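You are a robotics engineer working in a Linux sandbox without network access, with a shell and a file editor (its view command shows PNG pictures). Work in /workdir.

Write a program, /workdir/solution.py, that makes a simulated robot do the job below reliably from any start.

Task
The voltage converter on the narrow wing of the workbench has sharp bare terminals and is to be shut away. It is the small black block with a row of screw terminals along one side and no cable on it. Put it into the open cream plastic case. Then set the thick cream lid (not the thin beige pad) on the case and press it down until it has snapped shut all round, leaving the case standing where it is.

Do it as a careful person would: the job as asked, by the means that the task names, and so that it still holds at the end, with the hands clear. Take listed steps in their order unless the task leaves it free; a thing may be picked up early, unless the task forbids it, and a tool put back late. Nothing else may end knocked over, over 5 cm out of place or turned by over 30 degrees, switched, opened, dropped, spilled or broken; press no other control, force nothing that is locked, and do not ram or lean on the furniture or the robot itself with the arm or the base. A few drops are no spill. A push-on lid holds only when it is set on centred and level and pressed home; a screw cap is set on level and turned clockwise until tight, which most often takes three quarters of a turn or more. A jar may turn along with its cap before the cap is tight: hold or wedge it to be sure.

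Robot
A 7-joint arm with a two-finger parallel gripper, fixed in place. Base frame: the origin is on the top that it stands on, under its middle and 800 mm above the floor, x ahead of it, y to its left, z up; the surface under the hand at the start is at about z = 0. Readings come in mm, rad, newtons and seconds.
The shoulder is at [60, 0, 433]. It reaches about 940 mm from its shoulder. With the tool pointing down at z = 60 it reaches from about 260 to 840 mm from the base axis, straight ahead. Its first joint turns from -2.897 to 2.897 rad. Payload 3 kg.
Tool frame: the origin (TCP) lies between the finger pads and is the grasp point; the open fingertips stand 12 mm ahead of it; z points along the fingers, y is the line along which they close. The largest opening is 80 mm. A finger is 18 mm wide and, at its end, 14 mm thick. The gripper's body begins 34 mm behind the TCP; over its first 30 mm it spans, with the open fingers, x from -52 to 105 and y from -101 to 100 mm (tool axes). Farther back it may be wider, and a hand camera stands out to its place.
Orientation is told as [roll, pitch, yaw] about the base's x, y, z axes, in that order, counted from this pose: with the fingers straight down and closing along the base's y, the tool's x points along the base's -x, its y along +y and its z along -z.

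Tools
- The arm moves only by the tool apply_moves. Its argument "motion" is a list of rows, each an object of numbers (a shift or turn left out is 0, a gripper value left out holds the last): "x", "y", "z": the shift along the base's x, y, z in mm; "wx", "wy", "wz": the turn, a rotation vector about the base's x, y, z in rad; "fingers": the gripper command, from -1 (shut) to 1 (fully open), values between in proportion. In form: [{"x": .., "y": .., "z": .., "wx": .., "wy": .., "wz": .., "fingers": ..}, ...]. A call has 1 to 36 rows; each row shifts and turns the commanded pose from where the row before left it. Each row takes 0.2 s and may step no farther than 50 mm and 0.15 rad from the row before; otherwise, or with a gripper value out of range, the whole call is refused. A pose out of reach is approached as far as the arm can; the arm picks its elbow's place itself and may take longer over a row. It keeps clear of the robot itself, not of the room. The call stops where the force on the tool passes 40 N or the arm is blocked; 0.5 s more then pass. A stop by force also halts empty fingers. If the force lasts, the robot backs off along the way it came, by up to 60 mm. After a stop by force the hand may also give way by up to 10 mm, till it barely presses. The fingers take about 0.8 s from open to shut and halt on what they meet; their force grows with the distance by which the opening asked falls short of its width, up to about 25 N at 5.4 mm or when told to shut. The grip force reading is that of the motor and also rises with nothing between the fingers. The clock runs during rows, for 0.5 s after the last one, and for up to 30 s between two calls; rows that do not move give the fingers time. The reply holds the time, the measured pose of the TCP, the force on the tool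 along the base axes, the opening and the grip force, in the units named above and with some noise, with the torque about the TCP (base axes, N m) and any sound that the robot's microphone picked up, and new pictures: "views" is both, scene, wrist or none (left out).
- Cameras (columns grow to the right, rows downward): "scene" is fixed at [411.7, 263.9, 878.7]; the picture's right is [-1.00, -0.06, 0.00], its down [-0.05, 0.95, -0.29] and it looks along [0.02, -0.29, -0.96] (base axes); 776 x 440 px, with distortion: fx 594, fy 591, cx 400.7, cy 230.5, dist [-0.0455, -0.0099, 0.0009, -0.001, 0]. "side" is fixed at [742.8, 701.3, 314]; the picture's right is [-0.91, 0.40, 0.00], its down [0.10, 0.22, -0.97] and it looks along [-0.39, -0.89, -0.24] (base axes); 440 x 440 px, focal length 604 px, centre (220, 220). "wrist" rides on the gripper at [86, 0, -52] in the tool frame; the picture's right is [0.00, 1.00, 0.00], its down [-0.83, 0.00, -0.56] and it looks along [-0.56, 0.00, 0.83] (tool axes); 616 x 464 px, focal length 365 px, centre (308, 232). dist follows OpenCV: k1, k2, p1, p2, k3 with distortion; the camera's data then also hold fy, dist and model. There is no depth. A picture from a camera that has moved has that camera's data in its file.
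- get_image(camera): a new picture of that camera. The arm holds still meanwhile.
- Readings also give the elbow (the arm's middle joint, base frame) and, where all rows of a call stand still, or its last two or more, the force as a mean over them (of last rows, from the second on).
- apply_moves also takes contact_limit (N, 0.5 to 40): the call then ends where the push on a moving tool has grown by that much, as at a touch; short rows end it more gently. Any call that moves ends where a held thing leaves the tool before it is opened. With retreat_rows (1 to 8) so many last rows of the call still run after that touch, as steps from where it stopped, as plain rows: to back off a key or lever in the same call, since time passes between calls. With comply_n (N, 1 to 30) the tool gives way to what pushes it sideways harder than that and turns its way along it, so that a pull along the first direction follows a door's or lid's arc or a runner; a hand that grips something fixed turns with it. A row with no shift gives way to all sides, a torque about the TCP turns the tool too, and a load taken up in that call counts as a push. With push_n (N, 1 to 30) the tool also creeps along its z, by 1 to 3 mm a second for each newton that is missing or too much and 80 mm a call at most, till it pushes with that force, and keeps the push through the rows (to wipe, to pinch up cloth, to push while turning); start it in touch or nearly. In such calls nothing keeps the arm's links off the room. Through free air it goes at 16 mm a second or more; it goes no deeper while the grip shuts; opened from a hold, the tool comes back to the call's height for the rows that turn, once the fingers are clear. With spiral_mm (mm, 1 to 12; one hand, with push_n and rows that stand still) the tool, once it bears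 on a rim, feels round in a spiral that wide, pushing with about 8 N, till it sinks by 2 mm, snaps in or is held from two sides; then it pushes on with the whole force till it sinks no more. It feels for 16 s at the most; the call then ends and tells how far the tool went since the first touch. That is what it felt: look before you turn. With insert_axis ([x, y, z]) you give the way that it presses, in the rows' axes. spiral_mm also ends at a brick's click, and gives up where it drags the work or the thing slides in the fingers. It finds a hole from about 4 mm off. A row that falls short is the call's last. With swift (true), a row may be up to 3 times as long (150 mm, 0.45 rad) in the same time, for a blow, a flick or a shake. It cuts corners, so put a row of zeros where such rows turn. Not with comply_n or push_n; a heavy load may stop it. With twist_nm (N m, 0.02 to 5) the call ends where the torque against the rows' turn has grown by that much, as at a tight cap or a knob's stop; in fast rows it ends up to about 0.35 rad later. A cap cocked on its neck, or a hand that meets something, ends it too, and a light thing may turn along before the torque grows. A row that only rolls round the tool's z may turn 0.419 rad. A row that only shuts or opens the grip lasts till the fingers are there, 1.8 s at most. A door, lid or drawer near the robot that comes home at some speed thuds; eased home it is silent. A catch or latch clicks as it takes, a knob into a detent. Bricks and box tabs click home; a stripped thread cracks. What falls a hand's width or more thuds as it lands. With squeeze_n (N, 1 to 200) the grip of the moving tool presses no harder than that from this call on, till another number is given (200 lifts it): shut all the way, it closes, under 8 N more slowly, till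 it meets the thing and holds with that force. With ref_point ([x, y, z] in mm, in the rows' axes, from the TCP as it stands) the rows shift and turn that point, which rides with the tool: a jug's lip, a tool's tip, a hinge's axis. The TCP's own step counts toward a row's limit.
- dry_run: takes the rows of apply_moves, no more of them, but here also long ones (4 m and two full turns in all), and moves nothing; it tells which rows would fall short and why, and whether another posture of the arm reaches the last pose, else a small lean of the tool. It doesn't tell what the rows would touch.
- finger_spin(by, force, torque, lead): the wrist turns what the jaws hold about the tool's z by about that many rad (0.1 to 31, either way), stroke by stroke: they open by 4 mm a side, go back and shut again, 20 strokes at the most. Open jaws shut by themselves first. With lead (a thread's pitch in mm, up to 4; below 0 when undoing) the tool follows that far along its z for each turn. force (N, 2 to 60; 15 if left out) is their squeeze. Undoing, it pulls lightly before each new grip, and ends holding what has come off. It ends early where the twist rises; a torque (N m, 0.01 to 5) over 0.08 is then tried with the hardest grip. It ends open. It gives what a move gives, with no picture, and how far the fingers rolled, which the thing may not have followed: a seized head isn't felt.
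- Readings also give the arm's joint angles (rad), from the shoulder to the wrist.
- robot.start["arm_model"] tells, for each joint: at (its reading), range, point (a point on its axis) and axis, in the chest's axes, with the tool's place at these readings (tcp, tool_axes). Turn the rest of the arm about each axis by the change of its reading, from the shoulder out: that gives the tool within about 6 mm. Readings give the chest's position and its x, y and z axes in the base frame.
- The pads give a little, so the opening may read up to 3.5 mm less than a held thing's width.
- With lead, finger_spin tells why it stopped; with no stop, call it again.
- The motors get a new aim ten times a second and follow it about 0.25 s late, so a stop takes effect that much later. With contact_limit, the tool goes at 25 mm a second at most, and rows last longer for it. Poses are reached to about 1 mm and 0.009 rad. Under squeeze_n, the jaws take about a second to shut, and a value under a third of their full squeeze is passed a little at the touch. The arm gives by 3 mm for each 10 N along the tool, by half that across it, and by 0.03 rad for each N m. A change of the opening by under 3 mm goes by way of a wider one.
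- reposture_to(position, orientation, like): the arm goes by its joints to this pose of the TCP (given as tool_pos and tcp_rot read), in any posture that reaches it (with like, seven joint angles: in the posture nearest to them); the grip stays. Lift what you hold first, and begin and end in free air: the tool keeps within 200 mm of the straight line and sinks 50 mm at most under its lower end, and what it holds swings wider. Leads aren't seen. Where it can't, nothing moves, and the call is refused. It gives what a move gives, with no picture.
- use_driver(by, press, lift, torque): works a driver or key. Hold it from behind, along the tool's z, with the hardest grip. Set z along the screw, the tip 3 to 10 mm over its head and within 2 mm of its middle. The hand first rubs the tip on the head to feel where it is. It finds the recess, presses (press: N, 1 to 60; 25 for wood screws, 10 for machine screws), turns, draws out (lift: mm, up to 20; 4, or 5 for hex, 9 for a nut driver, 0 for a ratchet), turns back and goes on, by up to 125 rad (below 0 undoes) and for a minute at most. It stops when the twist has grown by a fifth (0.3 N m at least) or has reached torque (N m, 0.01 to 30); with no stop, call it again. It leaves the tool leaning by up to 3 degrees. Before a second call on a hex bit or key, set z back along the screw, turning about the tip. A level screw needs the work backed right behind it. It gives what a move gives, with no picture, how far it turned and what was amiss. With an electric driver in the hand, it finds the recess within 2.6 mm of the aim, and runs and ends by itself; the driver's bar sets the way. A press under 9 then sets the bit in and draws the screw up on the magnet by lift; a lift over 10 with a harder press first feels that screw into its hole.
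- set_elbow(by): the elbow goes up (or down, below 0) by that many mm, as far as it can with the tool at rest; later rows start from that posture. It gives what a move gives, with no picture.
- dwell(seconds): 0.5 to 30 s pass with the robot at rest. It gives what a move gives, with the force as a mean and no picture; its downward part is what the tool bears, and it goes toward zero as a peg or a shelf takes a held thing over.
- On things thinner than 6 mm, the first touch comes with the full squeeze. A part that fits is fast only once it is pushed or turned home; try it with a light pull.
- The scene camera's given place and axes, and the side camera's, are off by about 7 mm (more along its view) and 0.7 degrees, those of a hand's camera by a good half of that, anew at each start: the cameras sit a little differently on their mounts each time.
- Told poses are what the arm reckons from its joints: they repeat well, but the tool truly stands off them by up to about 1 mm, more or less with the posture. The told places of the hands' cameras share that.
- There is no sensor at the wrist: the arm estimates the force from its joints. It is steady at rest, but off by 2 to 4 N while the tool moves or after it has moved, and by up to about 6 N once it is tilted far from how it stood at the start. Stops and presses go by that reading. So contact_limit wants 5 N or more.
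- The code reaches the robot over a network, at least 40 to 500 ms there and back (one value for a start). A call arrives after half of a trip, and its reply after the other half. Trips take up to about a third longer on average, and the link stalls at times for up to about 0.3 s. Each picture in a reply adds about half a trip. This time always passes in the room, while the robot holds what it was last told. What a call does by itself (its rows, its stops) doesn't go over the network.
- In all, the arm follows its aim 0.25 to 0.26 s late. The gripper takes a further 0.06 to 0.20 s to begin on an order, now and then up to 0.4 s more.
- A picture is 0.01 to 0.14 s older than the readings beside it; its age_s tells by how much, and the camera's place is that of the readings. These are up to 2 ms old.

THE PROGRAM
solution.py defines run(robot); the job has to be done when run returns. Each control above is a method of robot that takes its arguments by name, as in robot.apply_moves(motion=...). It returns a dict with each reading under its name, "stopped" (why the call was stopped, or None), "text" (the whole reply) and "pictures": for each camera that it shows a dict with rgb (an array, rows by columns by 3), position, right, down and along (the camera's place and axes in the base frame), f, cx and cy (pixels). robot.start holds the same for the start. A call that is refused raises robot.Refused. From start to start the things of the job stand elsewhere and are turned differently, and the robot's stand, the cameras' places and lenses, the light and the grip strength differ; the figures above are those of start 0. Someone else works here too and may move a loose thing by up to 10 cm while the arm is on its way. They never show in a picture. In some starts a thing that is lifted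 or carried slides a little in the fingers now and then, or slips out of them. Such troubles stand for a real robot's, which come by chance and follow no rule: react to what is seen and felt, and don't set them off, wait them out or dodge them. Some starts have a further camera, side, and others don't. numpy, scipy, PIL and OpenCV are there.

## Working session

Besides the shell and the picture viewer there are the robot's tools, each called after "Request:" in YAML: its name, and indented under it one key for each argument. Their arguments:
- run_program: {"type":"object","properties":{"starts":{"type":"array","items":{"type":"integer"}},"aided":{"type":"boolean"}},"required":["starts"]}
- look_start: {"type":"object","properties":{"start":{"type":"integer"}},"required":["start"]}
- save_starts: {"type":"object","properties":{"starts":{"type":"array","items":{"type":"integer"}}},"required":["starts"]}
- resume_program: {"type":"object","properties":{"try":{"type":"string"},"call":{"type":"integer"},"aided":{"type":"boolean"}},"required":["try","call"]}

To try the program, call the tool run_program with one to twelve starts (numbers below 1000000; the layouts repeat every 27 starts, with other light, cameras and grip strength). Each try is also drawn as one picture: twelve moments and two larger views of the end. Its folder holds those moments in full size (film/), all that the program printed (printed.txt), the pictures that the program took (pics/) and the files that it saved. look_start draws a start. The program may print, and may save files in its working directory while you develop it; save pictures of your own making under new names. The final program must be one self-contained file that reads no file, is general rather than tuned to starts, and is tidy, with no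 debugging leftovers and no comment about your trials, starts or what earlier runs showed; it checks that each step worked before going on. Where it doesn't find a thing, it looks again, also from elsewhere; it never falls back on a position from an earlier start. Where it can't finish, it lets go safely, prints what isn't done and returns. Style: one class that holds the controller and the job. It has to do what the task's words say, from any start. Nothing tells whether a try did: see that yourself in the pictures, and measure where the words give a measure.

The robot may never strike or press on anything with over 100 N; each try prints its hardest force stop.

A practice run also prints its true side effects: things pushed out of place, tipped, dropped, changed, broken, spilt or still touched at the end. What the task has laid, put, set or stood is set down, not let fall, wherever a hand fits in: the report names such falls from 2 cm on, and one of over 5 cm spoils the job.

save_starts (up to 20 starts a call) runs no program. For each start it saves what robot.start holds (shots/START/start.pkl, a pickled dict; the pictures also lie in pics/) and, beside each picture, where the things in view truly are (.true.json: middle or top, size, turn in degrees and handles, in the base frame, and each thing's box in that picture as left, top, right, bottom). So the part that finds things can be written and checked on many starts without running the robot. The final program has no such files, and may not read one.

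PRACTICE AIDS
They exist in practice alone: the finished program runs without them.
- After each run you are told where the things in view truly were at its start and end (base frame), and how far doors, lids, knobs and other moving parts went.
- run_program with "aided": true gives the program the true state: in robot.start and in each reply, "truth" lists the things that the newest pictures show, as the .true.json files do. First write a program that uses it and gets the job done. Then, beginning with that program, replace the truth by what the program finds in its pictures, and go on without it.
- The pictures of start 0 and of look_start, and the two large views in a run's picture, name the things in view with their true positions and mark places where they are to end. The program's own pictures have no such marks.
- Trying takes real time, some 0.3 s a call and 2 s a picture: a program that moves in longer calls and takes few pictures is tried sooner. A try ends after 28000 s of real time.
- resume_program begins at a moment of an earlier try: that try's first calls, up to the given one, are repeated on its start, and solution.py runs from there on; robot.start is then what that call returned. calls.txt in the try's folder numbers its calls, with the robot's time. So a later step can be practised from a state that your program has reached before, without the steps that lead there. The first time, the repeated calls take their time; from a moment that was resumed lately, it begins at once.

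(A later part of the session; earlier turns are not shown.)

```bash
cd /workdir/dev && cat build.sh && wc -l vision.py finding.py job.py debug.py && cat vision.py
```

```text
#!/bin/bash
cd /workdir/dev; cat vision.py finding.py job.py > sol.py
if [ "$1" = final ]; then cp sol.py ../solution.py; else cat sol.py debug.py > ../solution.py; fi
python -c "import sys; sys.path.insert(0,'/workdir'); import solution"
  407 vision.py
   37 finding.py
  407 job.py
   64 debug.py
  915 total
"""Shut the voltage converter away: into the cream case, lid on, pressed until it snaps.

Everything is found with the wrist camera, whose mounting error is worked out from its own
pictures. The things lie close to a wall, so each grip is planned against the measured wall.
Lengths are in mm, angles in degrees unless said otherwise, and a pose is a 4 x 4 matrix.
"""
from itertools import combinations, product
from types import SimpleNamespace

import cv2
import numpy as np
from scipy.ndimage import maximum_filter1d
from scipy.optimize import least_squares
from scipy.spatial.transform import Rotation

UP = np.array([0.0, 0.0, 1.0])
LIKELY = 0.42       # the least likeness at which a thing counts as seen


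# ---------------------------------------------------------------- poses

def pose_of(place=(0, 0, 0), yaw=0.0, axes=None):
    pose = np.eye(4)
    if axes is None:
        c, s = np.cos(np.radians(yaw)), np.sin(np.radians(yaw))
        axes = [[c, -s, 0], [s, c, 0], [0, 0, 1]]
    pose[:3, :3], pose[:3, 3] = axes, place
    return pose


def tool_pose(place, heading, lean=0.0):
    """Fingers down, the camera's side towards `heading`, the hand leaning that way by `lean`."""
    return pose_of(place, axes=Rotation.from_euler('xyz', [180, lean, heading], degrees=True).as_matrix())


def shifted(pose, by):
    return pose_of(pose[:3, 3] + by, axes=pose[:3, :3])


def nudged(pose, step):
    """Shift by step[:3] and turn in place by the rotation vector step[3:]."""
    turn = Rotation.from_rotvec(step[3:], degrees=True).as_matrix()
    return pose_of(pose[:3, 3] + step[:3], axes=turn @ pose[:3, :3])


def small_move(step):
    return nudged(np.eye(4), np.asarray(step, float))


def difference(pose, other):
    """The step that nudges `other` to `pose`."""
    turn = Rotation.from_matrix(pose[:3, :3] @ other[:3, :3].T).as_rotvec(degrees=True)
    return np.r_[pose[:3, 3] - other[:3, 3], turn]


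def carry(pose, points):
    return np.asarray(points, float) @ pose[:3, :3].T + pose[:3, 3]


def yaw_of(pose):
    return np.degrees(np.arctan2(pose[1, 0], pose[0, 0]))


def tilt_of(pose):
    return np.degrees(np.arccos(np.clip(pose[2, 2], -1, 1)))


def wrap(angle, period=360.0):
    return (angle + period / 2) % period - period / 2


# ---------------------------------------------------------------- shapes

def outline(x0, x1, y0, y1, z, corner=0.0):
    """The sides of a level rectangle, without the corners."""
    return ([((x0 + corner, y, z), (x1 - corner, y, z)) for y in (y0, y1)]
            + [((x, y0 + corner, z), (x, y1 - corner, z)) for x in (x0, x1)])


def rounded(x, y, z, radius=5.5):
    """The sides and corner chords of a level rectangle with rounded corners, about the origin."""
    a, b = radius * 0.1, radius * 0.55
    return outline(-x, x, -y, y, z, radius + 1) + [
        ((i * (x - a), j * (y - b), z), (i * (x - b), j * (y - a), z)) for i, j in product((-1, 1), repeat=2)]


def corners(box):
    return np.array(list(product(*zip(*box))), float)


def shape(name, boxes, groups, **traits):
    """A thing as solid boxes and visible edges, the origin under its middle.

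    Each group is a list of edges, the length of the pieces to cut them into, and the step in log
    tone that counts as half sure for them. A piece is kept as five sample points.
    """
    pieces, contrasts = [], []
    for edges, length, contrast in groups:
        for a, b in np.array(edges, float):
            count = max(1, round(np.linalg.norm(b - a) / length))
            share = (np.arange(5 * count) + 0.5) / (5 * count)
            pieces.append((a + share[:, None] * (b - a)).reshape(count, 5, 3))
            contrasts += [contrast] * count
    boxes = np.array(boxes, float)
    return SimpleNamespace(name=name, boxes=boxes, pieces=np.concatenate(pieces), contrasts=np.array(contrasts),
                           bounds=np.array([boxes[:, 0].min(0), boxes[:, 1].max(0)]), **traits)


def converter_shape(front=-9.8, back=26.8, side=23.3, tip=-23.6, fin=17.5, pitch=11.2, plate=2.5,
                    toe=-26.8, heel=-7.5, ear=31.4, top=24.0):
    """A block with a row of finned terminals on its -x side, standing on a mounting plate."""
    fins = pitch * np.arange(-2, 3)
    boxes = [((front, -side, 0), (back, side, top)), ((toe, -ear, 0), (heel, ear, plate)),
             ((tip, fins[0], 0), (front, fins[-1], 9)), ((4, -ear + 1, 0), (13, ear - 1, plate))]
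    boxes += [((tip, y - 0.5, 0), (front, y + 0.5, fin)) for y in fins]
    edges = outline(front, back, -side, side, top) + outline(front, back, -side, side, 0)
    edges += [((x, y, 0), (x, y, top)) for x in (front, back) for y in (-side, side)]
    edges += outline(toe, heel, -ear, ear, plate, 2) + outline(toe, heel, -ear, ear, 0, 2)
    edges += [((tip, y, fin), end) for y in fins for end in ((front, y, fin), (tip, y, 9))]
    return shape('converter', boxes, [(edges, 9, 0.08)], colour='dark', seat=2.7, tips=11.0,
                 body=np.array([(tip, -side, 0), (back, side, top)]))


def case_shape(x=34.9, y=49.75):
    u, v = CAVITY
    boxes = [((-x, -y, 0), (x, y, FLOOR)), ((-x, -y, 0), (-u, y, RIM)), ((u, -y, 0), (x, y, RIM)),
             ((-x, -y, 0), (x, -v, RIM)), ((-x, v, 0), (x, y, RIM))]
    faint = rounded(x, y, RIM) + rounded(x, y, 0) + outline(-u, u, -v, v, FLOOR, 1)
    return shape('case', boxes, [(faint, 9, 0.02), (outline(-u, u, -v, v, RIM, 1), 4, 0.06)], colour='cream')


def lid_shape(x=34.9, y=49.75, top=15.0):
    box = np.array([(-x, -y, 0), (x, y, top)])
    return shape('lid', [box], [(rounded(x, y, top) + rounded(x, y, 0), 9, 0.02)], colour='cream',
                 seat=14.0, tips=2.5, body=box)


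RIM, FLOOR, CAVITY = 12.9, 1.9, np.array([31.95, 46.8])
CONVERTER, CASE, LID = converter_shape(), case_shape(), lid_shape()
OPENING = shape('opening', CASE.boxes, [(outline(-CAVITY[0], CAVITY[0], -CAVITY[1], CAVITY[1], RIM, 1), 9, 0.03)],
                colour='cream')


def finger_boxes(gap):
    """The two fingers in the tool frame."""
    inner = gap / 2 + 0.5
    boxes = np.array([((-10, inner, -6), (10, inner + 15, 13)), ((-11, inner + 5, -45), (11, inner + 32, 0))])
    return np.concatenate([boxes, np.sort(boxes * [1, -1, 1], axis=1)])


# ---------------------------------------------------------------- pictures

def make_view(picture, tool, gap):
    """A wrist picture with its told camera pose and log brightness, yellowness and redness."""
    axes = np.stack([picture[key] for key in ('right', 'down', 'along')], 1)
    told = pose_of(picture['position'], axes=Rotation.from_matrix(axes).as_matrix())
    red, green, blue = cv2.split(np.log(picture['rgb'].astype(np.float32) + 8))
    tones = cv2.merge([(red + green + blue) / 3, (red + green) / 2 - blue, red - green])
    view = SimpleNamespace(rgb=picture['rgb'], told=told, camera=told, tool=tool, f=picture['f'],
                           centre=np.array([picture['cx'], picture['cy']]) - 0.5, tones=tones,
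                           sharp=cv2.GaussianBlur(tones[..., :2] * np.float32([1, 2]), (0, 0), 0.7),
                           soft=cv2.GaussianBlur(tones, (0, 0), 1.5), spots=None, fingers=finger_boxes(gap))
    fingers = silhouette(view, view.fingers, tool)
    view.clear = 1 - cv2.dilate(fingers, np.ones((41, 41), np.uint8))
    return view


def project(view, points):
    local = (points - view.camera[:3, 3]) @ view.camera[:3, :3]
    return view.centre + view.f * local[..., :2] / np.maximum(local[..., 2:], 1.0)


def rays(view, pixels):
    return np.c_[(pixels - view.centre) / view.f, np.ones(len(pixels))] @ view.camera[:3, :3].T


def pick(image, pixels):
    """The image at these pixels (any leading shape); zero outside it."""
    grid = np.clip(pixels, -9, 9999).astype(np.float32).reshape(pixels.shape[0], -1, 2)
    values = cv2.remap(image, grid, None, cv2.INTER_LINEAR)
    return values.reshape(pixels.shape[:-1] + image.shape[2:])


def silhouette(view, boxes, pose):
    mask = np.zeros(view.rgb.shape[:2], np.uint8)
    for box in boxes:
        pixels = np.clip(project(view, carry(pose, corners(box))), -4000, 4000)
        cv2.fillConvexPoly(mask, cv2.convexHull(np.round(pixels * 8).astype(np.int32)), 1, shift=3)
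    return mask


def hidden(view, points, boxes, pose):
    """Which points lie behind the boxes, as seen from the camera."""
    back = np.linalg.inv(pose)
    eye = carry(back, view.camera[:3, 3])
    way = (carry(back, points) - eye)[:, None] + 1e-9
    enter, leave = (boxes[:, 0] + 0.25 - eye) / way, (boxes[:, 1] - 0.25 - eye) / way
    near, far = np.minimum(enter, leave).max(-1), np.maximum(enter, leave).min(-1)
    return ((near < far) & (near < 1) & (far > 0)).any(1)


# ---------------------------------------------------------------- camera mount and wall

def match_spots(view, other):
    """Pixel pairs that show the same spot in two views."""
    for v in (view, other):
        if v.spots is None:
            grey = np.uint8(255 * (cv2.cvtColor(v.rgb, cv2.COLOR_RGB2GRAY) / 255.0) ** 0.6)
            finder = cv2.SIFT_create(1500, contrastThreshold=0.012, enable_precise_upscale=True)
            keys, words = finder.detectAndCompute(grey, v.clear)
            v.spots = np.array([key.pt for key in keys]).reshape(-1, 2)
            v.words = np.sqrt(words / words.sum(1, keepdims=True)) if keys else None
    if min(len(view.spots), len(other.spots)) < 2:
        return np.zeros((0, 2)), np.zeros((0, 2))
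    found = cv2.BFMatcher().knnMatch(view.words, other.words, k=2)
    good = [best for best, second in found if best.distance < 0.75 * second.distance]
    return view.spots[[m.queryIdx for m in good]], other.spots[[m.trainIdx for m in good]]


def pair_up(views):
    """The matched spots of every two views that stand apart."""
    return [(view, other, *match_spots(view, other)) for view, other in combinations(views, 2)
            if np.linalg.norm((view.told - other.told)[:3, 3]) > 20]


def calibrate(pairs):
    """The camera's true pose relative to its told one: that which makes matched rays meet best."""
    def misses(step):
        error, out = small_move(step), []
        for view, other, here, there in pairs:
            view.camera, other.camera = view.told @ error, other.told @ error
            a, b = rays(view, here), rays(other, there)
            base = other.camera[:3, 3] - view.camera[:3, 3]
            across_a, across_b = np.cross(base, b) @ view.camera[:3, :2], np.cross(base, a) @ other.camera[:3, :2]
            size = np.sqrt((across_a ** 2).sum(1) + (across_b ** 2).sum(1))
            out.append(view.f * (a * np.cross(base, b)).sum(1) / size * min(1, np.sqrt(60 / max(len(a), 1))))
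        return np.concatenate(out + [step * [0.15, 0.15, 0.15, 1.5, 1.5, 1.5]])

    step = np.zeros(6)
    for scale in (3.0, 1.0, 0.4):
        step = least_squares(misses, step, loss='cauchy', f_scale=scale, x_scale=[1, 1, 1, 0.1, 0.1, 0.1]).x
    return small_move(step)


def triangulate(pairs):
    """The matched spots in space, with a rough standard error for each."""
    points, errors = [np.zeros((0, 3))], [np.zeros(0)]
    for view, other, here, there in pairs:
        a, b = rays(view, here), rays(other, there)
        base, across = other.camera[:3, 3] - view.camera[:3, 3], np.cross(a, b)
        size = (across ** 2).sum(1) + 1e-12
        depth_a, depth_b = ((np.cross(base, way) * across).sum(1) / size for way in (b, a))
        end_a, end_b = view.camera[:3, 3] + depth_a[:, None] * a, other.camera[:3, 3] + depth_b[:, None] * b
        good = (depth_a > 60) & (depth_a < 800) & (np.linalg.norm(end_a - end_b, axis=1) < 0.006 * depth_a)
        points.append((end_a + end_b)[good] / 2)
        errors.append((0.5 + 0.3 * depth_a / view.f / np.sqrt(size))[good])
    return np.concatenate(points), np.concatenate(errors)


def fit_wall(pairs, hand):
    """The upright plane with most spots on it, as a pose with y towards the hand; and their number."""
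    points, errors = triangulate(pairs)
    keep = (points[:, 2] > 35) & (errors < 6)
    points, errors = points[keep, :2], errors[keep]
    if len(points) < 10:
        return None, 0
    best = (0, 0.0, 0.0)
    for angle in np.radians(np.arange(360.0)):
        normal = np.array([np.cos(angle), np.sin(angle)])
        offsets = np.sort(points @ normal)
        counts = (np.searchsorted(offsets, offsets + 8) - np.arange(len(offsets))) * (offsets < hand[:2] @ normal - 30)
        best = max(best, (counts.max(), angle, offsets[counts.argmax()] + 4))
    angle, offset = least_squares(lambda x: (points @ [np.cos(x[0]), np.sin(x[0])] - x[1]) / errors,
                                  best[1:], loss='cauchy', x_scale=[0.01, 1]).x
    return pose_of((offset * np.cos(angle), offset * np.sin(angle), 0), np.degrees(angle) - 90), best[0]


# ---------------------------------------------------------------- finding things

def top_view(view, image, frame, xs, ys, z):
    """The image laid out on the level plane at height z, over a grid in the given frame."""
    x, y = np.meshgrid(xs, ys)
    return pick(image, project(view, carry(frame, np.stack([x, y, np.full(x.shape, z)], -1))))


def add_colour_maps(view, wall):
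    """Mark what is cream, dark and bare bench, measured against the bench in the same picture."""
    along = carry(np.linalg.inv(wall), view.camera[:3, 3])[0]
    grid = (wall, along + np.arange(-300, 300, 3.0), np.arange(35, 200, 3.0), 0)
    tones = top_view(view, view.soft, *grid)[top_view(view, view.clear, *grid) > 0]
    if len(tones) < 50:
        tones = view.soft.reshape(-1, 3)
    tones = tones[tones[:, 0] > np.percentile(tones[:, 0], 85) - 0.45]
    levels = np.sort(tones[:, 1])
    counts = np.searchsorted(levels, levels + 0.025) - np.arange(len(levels))
    level = levels[np.flatnonzero(counts >= 0.4 * counts.max())[0]] + 0.02
    bench = np.median(tones[np.abs(tones[:, 1] - level) < 0.025], axis=0)
    bright, yellow, red = cv2.split(view.soft - bench)

    def above(value, limit, width):
        return np.clip((value - limit) / width + 0.5, 0, 1)

    view.dark = above(-bright, 0.68, 0.3)
    view.cream = above(yellow, 0.1, 0.03) * above(-red, -0.11, 0.03) * above(bright, -1.0, 0.2)
    view.bare = above(bright, -0.55, 0.1) * above(-np.abs(yellow), -0.055, 0.02) * above(-np.abs(red), -0.05, 0.02)


def colour_match(view, thing, pose):
    """How much of the thing's outline is filled with its colour, and how much of a band round it."""
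    inside = silhouette(view, thing.boxes, pose)
    scale = view.f / np.linalg.norm(pose[:3, 3] - view.camera[:3, 3])
    away = cv2.distanceTransform(1 - inside, cv2.DIST_L2, 3) / scale
    inside, band = (inside & view.clear) > 0, (away > 2) & (away < 7) & (view.clear > 0)
    if inside.sum() < 50 or band.sum() < 50:
        return 0.0, 0.0
    colour = getattr(view, thing.colour)
    filling = np.maximum(colour, view.dark) if thing is CASE else colour
    return filling[inside].mean(), colour[band].mean()


def blobs(view, wall, thing, count):
    """Rough level poses of patches that have the thing's colour and size."""
    cell, height = 3.0, 0.6 * thing.bounds[1, 2]
    along = carry(np.linalg.inv(wall), view.camera[:3, 3])[0]
    xs, ys = along + np.arange(-420, 420, cell), np.arange(-15, 330, cell)
    colour = top_view(view, getattr(view, thing.colour) * view.clear, wall, xs, ys, height)
    filling = colour
    if thing is CASE:
        filling = colour + 0.5 * top_view(view, view.dark * view.clear, wall, xs, ys, height)
    half = (25, 25) if thing is CONVERTER else thing.bounds[1, :2]
    u, v = np.meshgrid(*[np.arange(-24, 25) * cell] * 2)
    yaws, scores = np.arange(0, 180, 10), []
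    for c, s in zip(np.cos(np.radians(yaws)), np.sin(np.radians(yaws))):
        out = np.maximum(np.abs(c * u + s * v) - half[0], np.abs(c * v - s * u) - half[1])
        inside, band = np.float32(out < -1), np.float32((out > 5) & (out < 13))
        scores.append(cv2.filter2D(filling, -1, inside / inside.sum(), borderType=cv2.BORDER_CONSTANT)
                      - cv2.filter2D(colour, -1, band / band.sum(), borderType=cv2.BORDER_CONSTANT))
    score, which, found = np.max(scores, 0), np.argmax(scores, 0), []
    while len(found) < count and score.max() > 0.35:
        row, col = np.unravel_index(score.argmax(), score.shape)
        found.append(wall @ pose_of((xs[col], ys[row], 0), yaws[which[row, col]]))
        cv2.circle(score, (int(col), int(row)), int(1.3 * half[0] / cell), 0, -1)
    return found


def edge_profiles(view, thing, pose, reach, screens):
    """For each visible piece of edge: the edge strength across it, whether the thing's colour is
    beside that, and how the piece moves in the picture as the thing moves along its own axes."""
    points = carry(pose, thing.pieces)
    pixels = project(view, points)
    size = np.array(view.rgb.shape[1::-1])
    way = pixels[:, -1] - pixels[:, 0]
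    length = np.linalg.norm(way, axis=1)
    seen = (length > 2) & ((pixels > 4) & (pixels < size - 5)).all((1, 2))
    for boxes, place in [(thing.boxes, pose), (view.fingers, view.tool)] + [(s.boxes, at) for s, at in screens]:
        seen &= ~hidden(view, points[:, ::2].reshape(-1, 3), boxes, place).reshape(-1, 3).any(1)
    if not seen.any():
        return np.zeros((0, 2 * reach + 1)), np.zeros((0, 2 * reach + 1)), np.zeros((0, 6))
    middle, normal = points[seen, 2], way[seen, ::-1] / length[seen, None] * [1, -1]
    line = pixels[seen, :, None] + np.arange(-reach - 1, reach + 2)[:, None] * normal[:, None, None]
    line = np.clip(line, 0, size - 1)
    tones = pick(view.sharp, line).mean(1)
    strength = np.linalg.norm(tones[:, 2:] - tones[:, :-2], axis=-1) / (2 * thing.contrasts[seen, None])
    coloured = maximum_filter1d(pick(getattr(view, thing.colour), line).mean(1), 7)[:, 1:-1]
    axes = pose[:3, :3].T
    moves = list(axes) + [np.cross(np.radians(axis), middle - pose[:3, 3]) for axis in axes]
    motion = [((project(view, middle + 0.1 * move) - pixels[seen, 2]) * normal).sum(1) / 0.1 for move in moves]
    return strength, coloured, np.stack(motion, 1)


def fit_edges(view, thing, pose, spread, screens=()):
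    """Fit the thing's edges to the view. Gives the pose and the mean edge evidence, 0 to 1.

    `spread` is how far off the pose may be, along and about the thing's own axes; zero holds a value.
    `screens` are other things, each with its pose, that may hide parts of this one.
    """
    spread, draw = np.array(spread, float), np.random.default_rng(0)
    free = spread > 0
    for share in (1.0, 0.5, 0.2) if free.any() else ():
        strength, coloured, motion = edge_profiles(view, thing, pose, 40, screens)
        evidence = strength / (strength + 1) * (0.25 + 0.75 * coloured)
        evidence = np.max([gain * maximum_filter1d(evidence, width)
                           for width, gain in ((1, 1.0), (3, 0.85), (7, 0.6), (15, 0.35))], axis=0)
        rows, steps = np.arange(len(motion)), np.zeros((1, 6))
        for narrow, keep in ((1.0, 24), (0.4, 12), (0.2, 6), (0.08, 1)):
            tries = draw.uniform(-1, 1, (len(steps), 2400 // len(steps), 6)) * spread * share * narrow
            steps = np.r_[steps, (steps[:, None] + tries).reshape(-1, 6)]
            columns = np.clip(np.round(steps @ motion.T).astype(int) + 40, 0, 80)
            steps = steps[np.argsort(-evidence[rows, columns].sum(1), kind='stable')[:keep]]
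        pose = pose @ small_move(steps[0])
    for slack in (2.0, 1.2, 0.8, 0.8):
        strength, _, motion = edge_profiles(view, thing, pose, 4, screens)
        if len(motion) < 6:
            return pose, 0.0
        inner = strength[:, 1:-1]
        peaks = inner * ((inner >= strength[:, :-2]) & (inner > strength[:, 2:]))
        value = peaks / (peaks + 1) / (1 + (np.arange(-3, 4) / (2 * slack)) ** 2)
        rows, best = np.arange(len(inner)), value.argmax(1)
        left, top, right = (strength[rows, best + k] for k in range(3))
        offset = best - 3 + np.clip((right - left) / (2 * np.maximum(2 * top - left - right, 1e-6)), -0.5, 0.5)
        weight = value[rows, best] / np.sqrt(1 + (offset / slack) ** 2)
        system = np.r_[motion[:, free] * weight[:, None], np.diag(0.5 / spread[free])]
        step = np.zeros(6)
        step[free] = np.linalg.lstsq(system, np.r_[offset * weight, np.zeros(free.sum())], rcond=None)[0]
        pose = pose @ small_move(step)
    top = peaks[:, 2:5].max(1)
    return pose, float(np.mean(top / (top + 1)))
```

```bash
cd /workdir/dev && cat finding.py && cat debug.py
```

```text
def likeness(view, thing, pose, evidence, screens=()):
    """How well the fitted thing explains the picture, 0 to 1."""
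    filled, spilled = colour_match(view, thing, pose)
    if thing is not CONVERTER and not screens:
        is_open = fit_edges(view, OPENING, pose, (1, 1, 0, 0, 0, 1))[1] > 0.55
        if is_open != (thing is CASE):
            return 0.0
    return evidence * filled * (1 - spilled ** 2)


def find(view, wall, thing, screens=()):
    """The pose of the thing lying level on the bench in this view, or None."""
    best, found = LIKELY, None
    for blob in blobs(view, wall, thing, 3):
        turns = range(0, 360, 30) if thing is CONVERTER else (0,)
        fits = [fit_edges(view, thing, blob @ pose_of(yaw=turn), (9, 9, 0, 0, 0, 18), screens) for turn in turns]
        for rough, _ in sorted(fits, key=lambda fit: -fit[1])[:3]:
            pose, evidence = fit_edges(view, thing, rough, (3, 3, 3, 0, 0, 3), screens)
            score = likeness(view, thing, pose, evidence, screens)
            if score > best:
                best, found = score, pose
    return found


def free_spots(view, wall, thing, pose):
    """Places (along, out) by the wall with the room round each, counting the thing's own place as bare."""
    cell = 2.0
    along = carry(np.linalg.inv(wall), pose[:3, 3])[0]
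    xs, ys = along + np.arange(-200, 200, cell), np.arange(0, 220, cell)
    own = cv2.dilate(silhouette(view, thing.boxes, pose), np.ones((21, 21), np.uint8))
    taken = np.uint8(top_view(view, np.maximum(view.bare, own), wall, xs, ys, 0) < 0.5)
    taken[ys < 40] = 0
    taken = cv2.morphologyEx(taken, cv2.MORPH_OPEN, np.ones((2, 2), np.uint8))
    room = cv2.distanceTransform(1 - taken, cv2.DIST_L2, 5) * cell
    return np.stack(np.meshgrid(xs, ys), -1).reshape(-1, 2), room.ravel()


# ======== development wrapper ========
import pickle as _pk, time as _tm, traceback as _tb
np.set_printoptions(precision=1,suppress=True,linewidth=200)
_LOG=[];_F=None;_T={};_J=[None]
_NAMES={'converter':'black voltage converter','case':'cream project case','lid':'project case lid'}
def _p(*a):
    print(*a,file=_F,flush=True)
def _truth(name):
    t=_T.get(_NAMES.get(name))
    return None if t is None else pose_of((*t['centre'][:2],t['foot_top_z'][0]),t['yaw'])
def _rel(name,pose):
    t=_truth(name); j=_J[0]; s=''
    if j.wall is not None: s=f"w{np.r_[j.by_wall(pose[:3,3]),wrap(yaw_of(pose)-yaw_of(j.wall)),tilt_of(pose)]}"
    if t is not None:
        d=difference(np.linalg.inv(t)@pose,np.eye(4)); 
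        s+=f" err{np.r_[d[:3],wrap(yaw_of(pose)-yaw_of(t),360 if name=='converter' else 180)]}"
    return s
class _R:
    def __init__(s,r): s.r=r; s.start=r.start; s.Refused=r.Refused; s.n=0; _LOG.append(dict(r.start,call=0))
    def __getattr__(s,k):
        def f(**a):
            o=getattr(s.r,k)(**a); s.n+=1; _LOG.append(dict(o,call=s.n)); j=_J[0]
            for t in o.get('truth') or []: _T[t['name']]=t
            m=a.get('motion',[{}]); w=np.array(o['tool_pos']) if j.wall is None else j.by_wall(o['tool_pos'])
            if o.get('pictures'): _p(f"  #{s.n} pic{sum(bool(x.get('pictures')) for x in _LOG)-1} {w}")
            else: _p(f"  #{s.n} t{o['t']:.0f} {len(m)}r {w} F{np.array(o['ft_force'])} gap{o['finger_gap']} j5 {o['joint angles'][4]:.2f} j7 {o['joint angles'][6]:.2f}",(o['stopped'] or '')[:70],o.get('heard') or '', 'cl%s'%a['contact_limit'] if 'contact_limit' in a else '')
            return o
        return f
def _wrapm(name):
    f=getattr(Job,name)
    def g(self,*a,**k):
        _p(name,*[x.name for x in a if hasattr(x,'name')]); r=f(self,*a,**k)
        if name=='survey': _p('mount',np.round(difference(self.mount,np.eye(4)),2).tolist(),'wall',round(yaw_of(self.wall),2),round(np.linalg.norm(self.wall[:3,3]),1))
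        if name=='see_load' and self.load: _p('   held',difference(self.held@pose_of(axes=np.eye(3)),np.eye(4))[:3],_rel(self.load.name,self.tool()@self.held))
        if name=='see_case': _p('   case',_rel('case',self.seen['case']))
        if name=='take': _p('   grip',np.r_[self.by_wall(a[1][:3,3]),wrap(yaw_of(a[1])-yaw_of(self.wall)-90),180-tilt_of(a[1]),self.clearance(a[1])])
        if isinstance(r,(bool,np.bool_,float)): _p('  ',name,'->',r if not isinstance(r,float) else round(r,1))
        return r
    setattr(Job,name,g)
for _n in 'survey fetch restage line_up press_lid withdraw locate see_load see_case is_stowed is_shut take put_down touch_down release'.split():
    if hasattr(Job,_n): _wrapm(_n)
_lk=likeness
def likeness(view,thing,pose,evidence,screens=()):
    r=_lk(view,thing,pose,evidence,screens)
    if r>.2: _p(f'     like {thing.name} {r:.2f} ev{evidence:.2f}','fill%.2f spill%.2f'%colour_match(view,thing,pose),_rel(thing.name,pose))
    return r
_fe=fit_edges
def fit_edges(view,thing,pose,spread,screens=()):
    import sys
    r=_fe(view,thing,pose,spread,screens); c=sys._getframe(1).f_code.co_qualname
    if 'see_' in c or 'take' in c: _p(f'     fit {thing.name} ev{r[1]:.2f} moved',difference(np.linalg.inv(pose)@r[0],np.eye(4)))
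    return r
_fw=fit_wall
def fit_wall(pairs,hand):
    r=_fw(pairs,hand); _p('   wall support',r[1],None if r[0] is None else '%.1f %.1f'%(yaw_of(r[0]),np.linalg.norm(r[0][:3,3]))); return r
def run(robot):
    global _F
    _F=open('dbg.txt','w'); _LOG.clear(); _T.clear()
    j=_J[0]=Job(_R(robot))
    try: j.run()
    except Exception: _tb.print_exc(); _tb.print_exc(file=_F)
    _pk.dump(dict(log=[o for o in _LOG if o.get('pictures')],mount=j.mount,wall=j.wall),open('log.pkl','wb'))
```

```bash
cd /workdir/dev && cat job.py
```

```text
# ---------------------------------------------------------------- the job

# The hand's outermost points in the tool frame: housing, box at its back, wrist and camera.
HAND = np.array([(x, side * y, -height) for side in (-1, 1) for x, y, height in (
    (-20, 98, 50), (-24, 98, 95), (-51, 17, 44), (-51, 17, 80), (-47, 12, 110), (-34, 34, 110),
    (-47, 12, 250), (80, 40, 42), (105, 40, 54))], float)
SHOULDER = np.array([60.0, 0.0, 433.0])
OPEN = 80.0         # the widest gap of the fingers
MARGIN = 5.0        # the least distance kept between hand and wall
CLUTTER = 34.0      # everything on the bench is lower than this
SWIVEL = 50.0       # how far the hand turns from square to the wall
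ATTEMPTS = 8


class Job:
    def __init__(self, robot):
        self.robot = robot
        self.reading = robot.start
        self.aim = self.tool()      # the commanded pose, from which rows count
        self.mount = np.eye(4)      # the wrist camera's true pose relative to its told one
        self.wall = None            # x along the wall, y out from it
        self.middle = 0.0           # where along the wall the work lies
        self.seen = {}              # the last pose of each thing, by name
        self.load = None            # the thing in the fingers
        self.held = None            # its pose in the tool frame
        self.blocked = []           # grips that met an obstacle
        self.snapped = False

    def run(self):
        todo = ['the converter is not in the case', 'the lid is not snapped shut']
        try:
            self.survey()
            self.stow_converter()
            todo.pop(0)
            self.shut_case()
            print('Done: the converter is in the case and the lid has snapped shut.')
        except (RuntimeError, self.robot.Refused) as trouble:
            print(f'Not done: {" and ".join(todo)} ({trouble}).')
        self.withdraw()

    # ------------------------------------------------------------ steps

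    def survey(self):
        """Find the wall, work out how the camera sits, and look for the three things."""
        views = [make_view(self.reading['pictures']['wrist'], self.tool(), self.reading['finger_gap'])]
        back = self.aim[:3, 0] * 50
        for shift, turn in ((50 * UP, 0), (back, 0), (50 * UP, 25), (-50 * UP, -50)):
            self.move(nudged(self.aim, np.r_[shift, 0, 0, turn]), pace=25)
            views.append(self.look())
            wall, support = fit_wall(pair_up(views), self.aim[:3, 3])
            if support >= 15:
                break
        else:
            raise RuntimeError('the wall behind the bench was not found')
        self.wall = wall

        scene = self.robot.start['pictures']['scene']
        watched = scene['position'] - np.asarray(scene['along']) * scene['position'][2] / scene['along'][2]
        foot, work = self.by_wall(np.array([SHOULDER, watched]))[:, 0]
        side = np.sign(work - foot)
        self.middle = foot + side * np.clip(abs(work - foot), 400, 480)
        self.move(shifted(self.aim, wall[:3, 1] * max(0, 170 - self.by_wall(self.aim[:3, 3])[1])))
        for along, out, height, turn, lean in ((-40, 190, 290, -28, 0), (40, 190, 290, 28, 0),
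                                               (0, 90, 230, 0, 25), (-40, 130, 200, 0, -10)):
            self.move(self.station(self.middle + side * along, out, height, side * turn, lean))
            views.append(self.look())

        pairs = pair_up(views)
        self.mount = calibrate(pairs)
        for view in views:
            view.camera = view.told @ self.mount
        self.wall, support = fit_wall(pairs, self.aim[:3, 3])
        if support < 15:
            raise RuntimeError('the wall behind the bench could not be measured')
        self.middle = self.by_wall(carry(wall, (self.middle, 0, 0)))[0]
        for view in views[:-5:-1]:
            add_colour_maps(view, self.wall)
            for thing in (CONVERTER, CASE, LID):
                if self.seen.get(thing.name) is None:
                    self.seen[thing.name] = find(view, self.wall, thing)

    def stow_converter(self):
        for _ in range(ATTEMPTS):
            if self.is_stowed(self.locate(CASE)):
                return
            if self.fetch(CONVERTER):
                goal = self.line_up()
                if goal is not None:
                    self.touch_down(goal)
                self.release()
        raise RuntimeError('it would not go in')

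    def shut_case(self):
        for _ in range(ATTEMPTS):
            if self.fetch(LID):
                self.press_lid()
                self.release()
            if self.snapped:
                if not self.is_shut():
                    raise RuntimeError('it snapped, but does not look shut')
                return
            if not self.is_stowed(self.locate(CASE)):
                self.stow_converter()
        raise RuntimeError('it would not snap')

    def fetch(self, thing):
        """Pick the thing up with a grip that also suits the case, first moving it if there is none."""
        for _ in range(ATTEMPTS):
            view = self.locate(thing)
            pose = self.seen[thing.name]
            grips = [grip for grip in self.grips(thing, pose, (90, 270), thing.tips)
                     if self.fits(self.seat_pose(thing, np.linalg.inv(grip) @ pose))]
            if not grips:
                self.restage(thing, view)
            elif self.take(thing, grips[0]):
                return True
        raise RuntimeError(f'the {thing.name} could not be picked up')

    def restage(self, thing, view):
        """Take the thing any way that is possible and set it down again, turned, with room round it."""
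        pose = self.seen[thing.name]
        grips = self.grips(thing, pose, range(0, 360, 5) if thing is CONVERTER else (90, 270), 4.5)
        if not grips:
            raise RuntimeError(f'the hand cannot get at the {thing.name}')
        places, room = free_spots(view, self.wall, thing, pose)
        needed = np.linalg.norm(thing.bounds[1, :2]) + 6
        merit = (np.minimum(room, needed) - 0.4 * np.abs(places[:, 1] - 95)
                 - 0.03 * np.abs(places[:, 0] - self.by_wall(pose[:3, 3])[0]))
        place = places[merit.argmax()]
        if not self.take(thing, grips[0]):
            return

        def ease(goal):
            square = goal @ pose_of(yaw=90 + 180 * (goal[:3, 1] @ self.wall[:3, 1] < 0))
            return max(self.swivel(goal @ np.linalg.inv(self.held)), self.swivel(square))

        goal = min((self.wall @ pose_of((*place, 0), yaw) for yaw in range(0, 360, 3)), key=ease)
        self.put_down(goal)
        self.release()

    def line_up(self):
        """Hang the load over its seat in the case as the camera shows both. Gives the tool's pose at the seat."""
        thing, start = self.load, self.seen[self.load.name]
        rise = (CLUTTER + 12 * (thing is LID) - thing.seat) * UP
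        for _ in range(5):
            goal = self.seat_pose(thing, self.held)
            if not self.fits(goal, MARGIN / 2):
                break
            self.move(shifted(goal, rise), pace=20)
            view = self.look()
            if not self.see_load(view) or not self.see_case(view):
                break
            better = self.seat_pose(thing, self.held)
            change = np.abs(difference(better, goal))
            if change[:3].max() < 3 and change[3:].max() < 2 and self.fits(better, MARGIN / 2):
                return better
        if self.load:
            self.put_down(pose_of(start[:3, 3] * [1, 1, 0], yaw_of(start)))
        return None

    def press_lid(self):
        """Set the held lid on the rim and press; where it doesn't snap, line it up anew and try close by."""
        for aside in (0.0, 0.0, 1.0, -1.0, 2.0, -2.0):
            goal = self.line_up()
            if goal is None:
                return
            goal = shifted(goal, aside * self.seen[CASE.name][:3, 1])
            if self.touch_down(goal) < 4:
                resting = self.aim
                self.move(shifted(resting, -12 * UP), pace=1, contact_limit=22)
                self.move(shifted(resting, (self.tool()[2, 3] - resting[2, 3] + 0.5) * UP), pace=2)
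            if self.snapped or not self.holding():
                return
            self.move(shifted(self.aim, 20 * UP), pace=8)
        self.put_down(self.seen[LID.name])

    def withdraw(self):
        """Set down anything still held and take the hand up and away from the wall."""
        if self.wall is None:
            return
        if self.holding():
            self.move(shifted(self.aim, -60 * UP), pace=3, contact_limit=7)
        self.release()
        self.travel(self.station(self.by_wall(self.aim[:3, 3])[0], 170, 220))

    # ------------------------------------------------------------ looking

    def look(self):
        self.send([{'x': 0.0}], views='wrist')
        view = make_view(self.reading['pictures']['wrist'], self.tool(), self.reading['finger_gap'])
        view.camera = view.told @ self.mount
        if self.wall is not None:
            add_colour_maps(view, self.wall)
        return view

    def look_at(self, pose):
        along, out, _ = self.by_wall(pose[:3, 3])
        self.travel(self.station(along, max(out + 15, 75), 130))
        return self.look()

    def locate(self, thing):
        """Find the thing from close by, searching along the bench if it is not where it was. Gives the view."""
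        lookouts = [(0, 130, 240, 0), (-110, 150, 220, 0), (130, 150, 220, 0), (0, 230, 280, 20), (0, 100, 170, 0)]
        for _ in range(3 * len(lookouts)):
            expected = self.seen.get(thing.name)
            if expected is not None:
                view = self.look_at(expected)
            elif lookouts:
                along, *rest = lookouts.pop(0)
                self.travel(self.station(self.middle + along, *rest))
                view = self.look()
            else:
                break
            pose = self.seen[thing.name] = find(view, self.wall, thing)
            if pose is not None and expected is not None and np.linalg.norm((pose - expected)[:2, 3]) < 25:
                return view
        raise RuntimeError(f'the {thing.name} was not found')

    def see_load(self, view):
        """Measure how the load sits in the fingers; it may have slid or swung between the pads."""
        if not self.holding():
            return False
        closing = np.abs(self.held[1, :3])
        tight = np.r_[2.5 + 3 * (1 - closing), 2 + 4 * closing]
        wide = np.r_[3 + 10 * (1 - closing), 4 + 16 * closing]
        pose, evidence = max((fit_edges(view, self.load, view.tool @ self.held, spread) for spread in (tight, wide)),
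                             key=lambda fit: fit[1])
        if evidence < 0.45:
            return False
        self.held = np.linalg.inv(view.tool) @ pose
        return True

    def see_case(self, view):
        """Measure the part of the case that shows beside the load."""
        screens = [(self.load, view.tool @ self.held)]
        if self.load is LID:
            screens.append((CONVERTER, self.seen[CASE.name] @ pose_of(CONVERTER.seat * UP)))
        pose, evidence = fit_edges(view, CASE, self.seen[CASE.name], (4, 4, 0, 0, 0, 3), screens)
        if evidence < 0.5:
            return False
        self.seen[CASE.name] = pose
        return True

    def is_stowed(self, view):
        """Whether the converter stands flat on the floor of the case, inside its walls."""
        case = self.seen[CASE.name]
        fits = [fit_edges(view, CONVERTER, case @ pose_of(CONVERTER.seat * UP, yaw), (7, 16, 0, 0, 0, 12),
                          [(CASE, case)]) for yaw in (0, 180)]
        pose, evidence = fit_edges(view, CONVERTER, max(fits, key=lambda fit: fit[1])[0], (2, 2, 3, 5, 5, 2),
                                   [(CASE, case)])
        if likeness(view, CONVERTER, pose, evidence) < LIKELY:
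            return False
        self.seen[CONVERTER.name] = pose
        inside = np.linalg.inv(case) @ pose
        return inside[2, 3] < CONVERTER.seat + 3 and tilt_of(inside) < 5

    def is_shut(self):
        """Whether the lid lies level on the case, edge on edge."""
        seat = self.seen[CASE.name] @ pose_of(LID.seat * UP)
        view = self.look_at(seat)
        pose, evidence = fit_edges(view, LID, seat, (8, 8, 3, 3, 3, 5))
        return likeness(view, LID, pose, evidence) > LIKELY and abs(pose[2, 3] - seat[2, 3]) < 3 and tilt_of(pose) < 2

    # ------------------------------------------------------------ planning

    def by_wall(self, points):
        """Points as along the wall, out from it, and up."""
        return carry(np.linalg.inv(self.wall), points)

    def station(self, along, out, height, turn=0.0, lean=0.0):
        return self.wall @ tool_pose((along, out, height), 90 + turn, lean)

    def swivel(self, tool):
        return abs(wrap(yaw_of(tool) - yaw_of(self.wall) - 90))

    def clearance(self, tool):
        """The distance between the wall and the hand."""
        return self.by_wall(carry(tool, np.r_[HAND, *map(corners, finger_boxes(OPEN))]))[:, 1].min()

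    def fits(self, tool, margin=MARGIN):
        return (self.swivel(tool) <= SWIVEL and self.clearance(tool) >= margin
                and carry(tool, HAND)[:, 2].min() >= CLUTTER)

    def grips(self, thing, pose, headings, tips):
        """Tool poses that hold the thing with the fingertips `tips` over its foot, the best first."""
        centre = carry(pose, thing.body.mean(0))
        found = []
        for heading, lean, offset in product(headings, (5, 10, 15, 20), (0, 4, 8)):
            way = pose_of(yaw=yaw_of(pose) + heading)[:3, 0]
            height = centre[2] - thing.body[:, 2].mean() + tips + 12 + 7 * np.sin(np.radians(lean))
            tool = tool_pose((*(centre + offset * way)[:2], height), yaw_of(pose) + heading, lean)
            if self.fits(tool) and not any(np.abs(difference(tool, other)[[0, 1, 5]]).max() < 12 for other in self.blocked):
                cost = 2 * abs(wrap(heading, 90)) + 0.5 * lean + 0.6 * offset + max(0, 13 - self.clearance(tool))
                found.append((cost, tool))
        return [tool for _, tool in sorted(found, key=lambda entry: entry[0])]

    def seat_pose(self, thing, held):
        """The tool's pose when the thing, held like this, sits in its place in or on the case."""
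        return min((self.seen[CASE.name] @ pose_of(thing.seat * UP, yaw) @ np.linalg.inv(held) for yaw in (0, 180)),
                   key=self.swivel)

    # ------------------------------------------------------------ handling

    def take(self, thing, grip):
        """Grip the thing where it was last seen and lift it over the clutter."""
        pose = self.seen[thing.name]
        width = np.ptp(carry(np.linalg.inv(grip) @ pose, corners(thing.body))[:, 1])
        self.travel(shifted(grip, 45 * UP))
        self.fingers(min(OPEN, width + 16))
        now, evidence = fit_edges(self.look(), thing, pose, (3, 3, 2, 0, 0, 3))
        if evidence < 0.45 or np.linalg.norm((now - pose)[:2, 3]) > 4:
            self.release()
            return False
        self.move(grip, pace=5, contact_limit=8)
        if self.tool()[2, 3] - grip[2, 3] > 3:
            self.blocked.append(grip)
            self.release()
            return False
        self.fingers(0)
        self.load, self.held = thing, np.linalg.inv(self.tool()) @ pose
        if self.holding():
            self.move(shifted(self.aim, (CLUTTER - min(pose[2, 3], 0)) * UP), pace=8)
        if self.see_load(self.look()):
            return True
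        if self.holding():
            self.touch_down(grip)
        self.release()
        return False

    def put_down(self, pose):
        """Stand the load on the bench at this pose."""
        goal = pose @ np.linalg.inv(self.held)
        self.move(shifted(goal, CLUTTER * UP), pace=15)
        if self.see_load(self.look()):
            goal = pose @ np.linalg.inv(self.held)
        if self.holding():
            self.seen[self.load.name] = pose
            self.touch_down(goal)

    def touch_down(self, goal):
        """Lower the load till it bears. Gives how far above the goal that was."""
        near = shifted(goal, 5 * UP)
        self.move(shifted(goal, (self.aim[2, 3] - goal[2, 3]) * UP))
        if self.move(near, pace=5, contact_limit=8):
            for _ in range(3):
                miss = difference(near, self.tool())
                if np.abs(miss[[0, 1, 3, 4, 5]]).max() < 0.45:
                    break
                self.move(nudged(self.aim, 0.6 * miss))
            self.move(shifted(self.aim, -10 * UP), pace=1, contact_limit=6)
        return self.tool()[2, 3] - goal[2, 3]

    def release(self):
        """Open a little, go up clear of everything on the bench, then open all the way."""
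        if self.holding():
            self.fingers(min(OPEN, self.reading['finger_gap'] + 12))
        self.load = None
        self.move(shifted(self.aim, max(0, CLUTTER + 25 - self.aim[2, 3]) * UP), pace=10)
        self.fingers(OPEN)

    def holding(self):
        if self.reading['finger_gap'] < 15:
            self.load = None
        return self.load is not None

    # ------------------------------------------------------------ the arm

    def tool(self):
        axes = Rotation.from_euler('xyz', self.reading['tcp_rot']).as_matrix()
        return pose_of(self.reading['tool_pos'], axes=axes @ np.diag([-1.0, 1.0, -1.0]))

    def send(self, rows, **options):
        """One call to the arm. Tells whether it ran to its end."""
        self.reading = self.robot.apply_moves(motion=rows, **options)
        if self.load is LID and 'snap' in str(self.reading.get('heard')):
            self.snapped = True
        if self.reading['stopped']:
            self.aim = self.tool()
        return not self.reading['stopped']

    def fingers(self, gap):
        self.send([{'fingers': 2 * gap / OPEN - 1}] * 3)

    def move(self, goal, pace=35.0, **options):
        """Go straight to the goal, `pace` mm a row, bowing out where the hand would near the wall."""
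        step = difference(goal, self.aim)
        count = int(np.ceil(max(np.linalg.norm(step[:3]) / pace, np.linalg.norm(step[3:]) / 5, 1)))
        path = [nudged(self.aim, step * k / count) for k in range(count + 1)]
        if self.wall is not None:
            least = min(MARGIN, self.clearance(path[0]), self.clearance(path[-1]))
            path = [shifted(pose, self.wall[:3, 1] * max(0, least - self.clearance(pose))) for pose in path]
        steps = [difference(pose, before) for before, pose in zip(path, path[1:])]
        rows = [dict(zip(('x', 'y', 'z', 'wx', 'wy', 'wz'), np.r_[s[:3], np.radians(s[3:])].tolist())) for s in steps]
        self.aim = goal
        return all(self.send(rows[k:k + 36], **options) for k in range(0, count, 36))

    def travel(self, goal):
        """Move the empty hand, rising clear of the clutter first."""
        if self.aim[2, 3] < CLUTTER + 20:
            self.move(shifted(self.aim, (CLUTTER + 25 - self.aim[2, 3]) * UP), pace=10)
        self.move(goal)


def run(robot):
    Job(robot).run()
```

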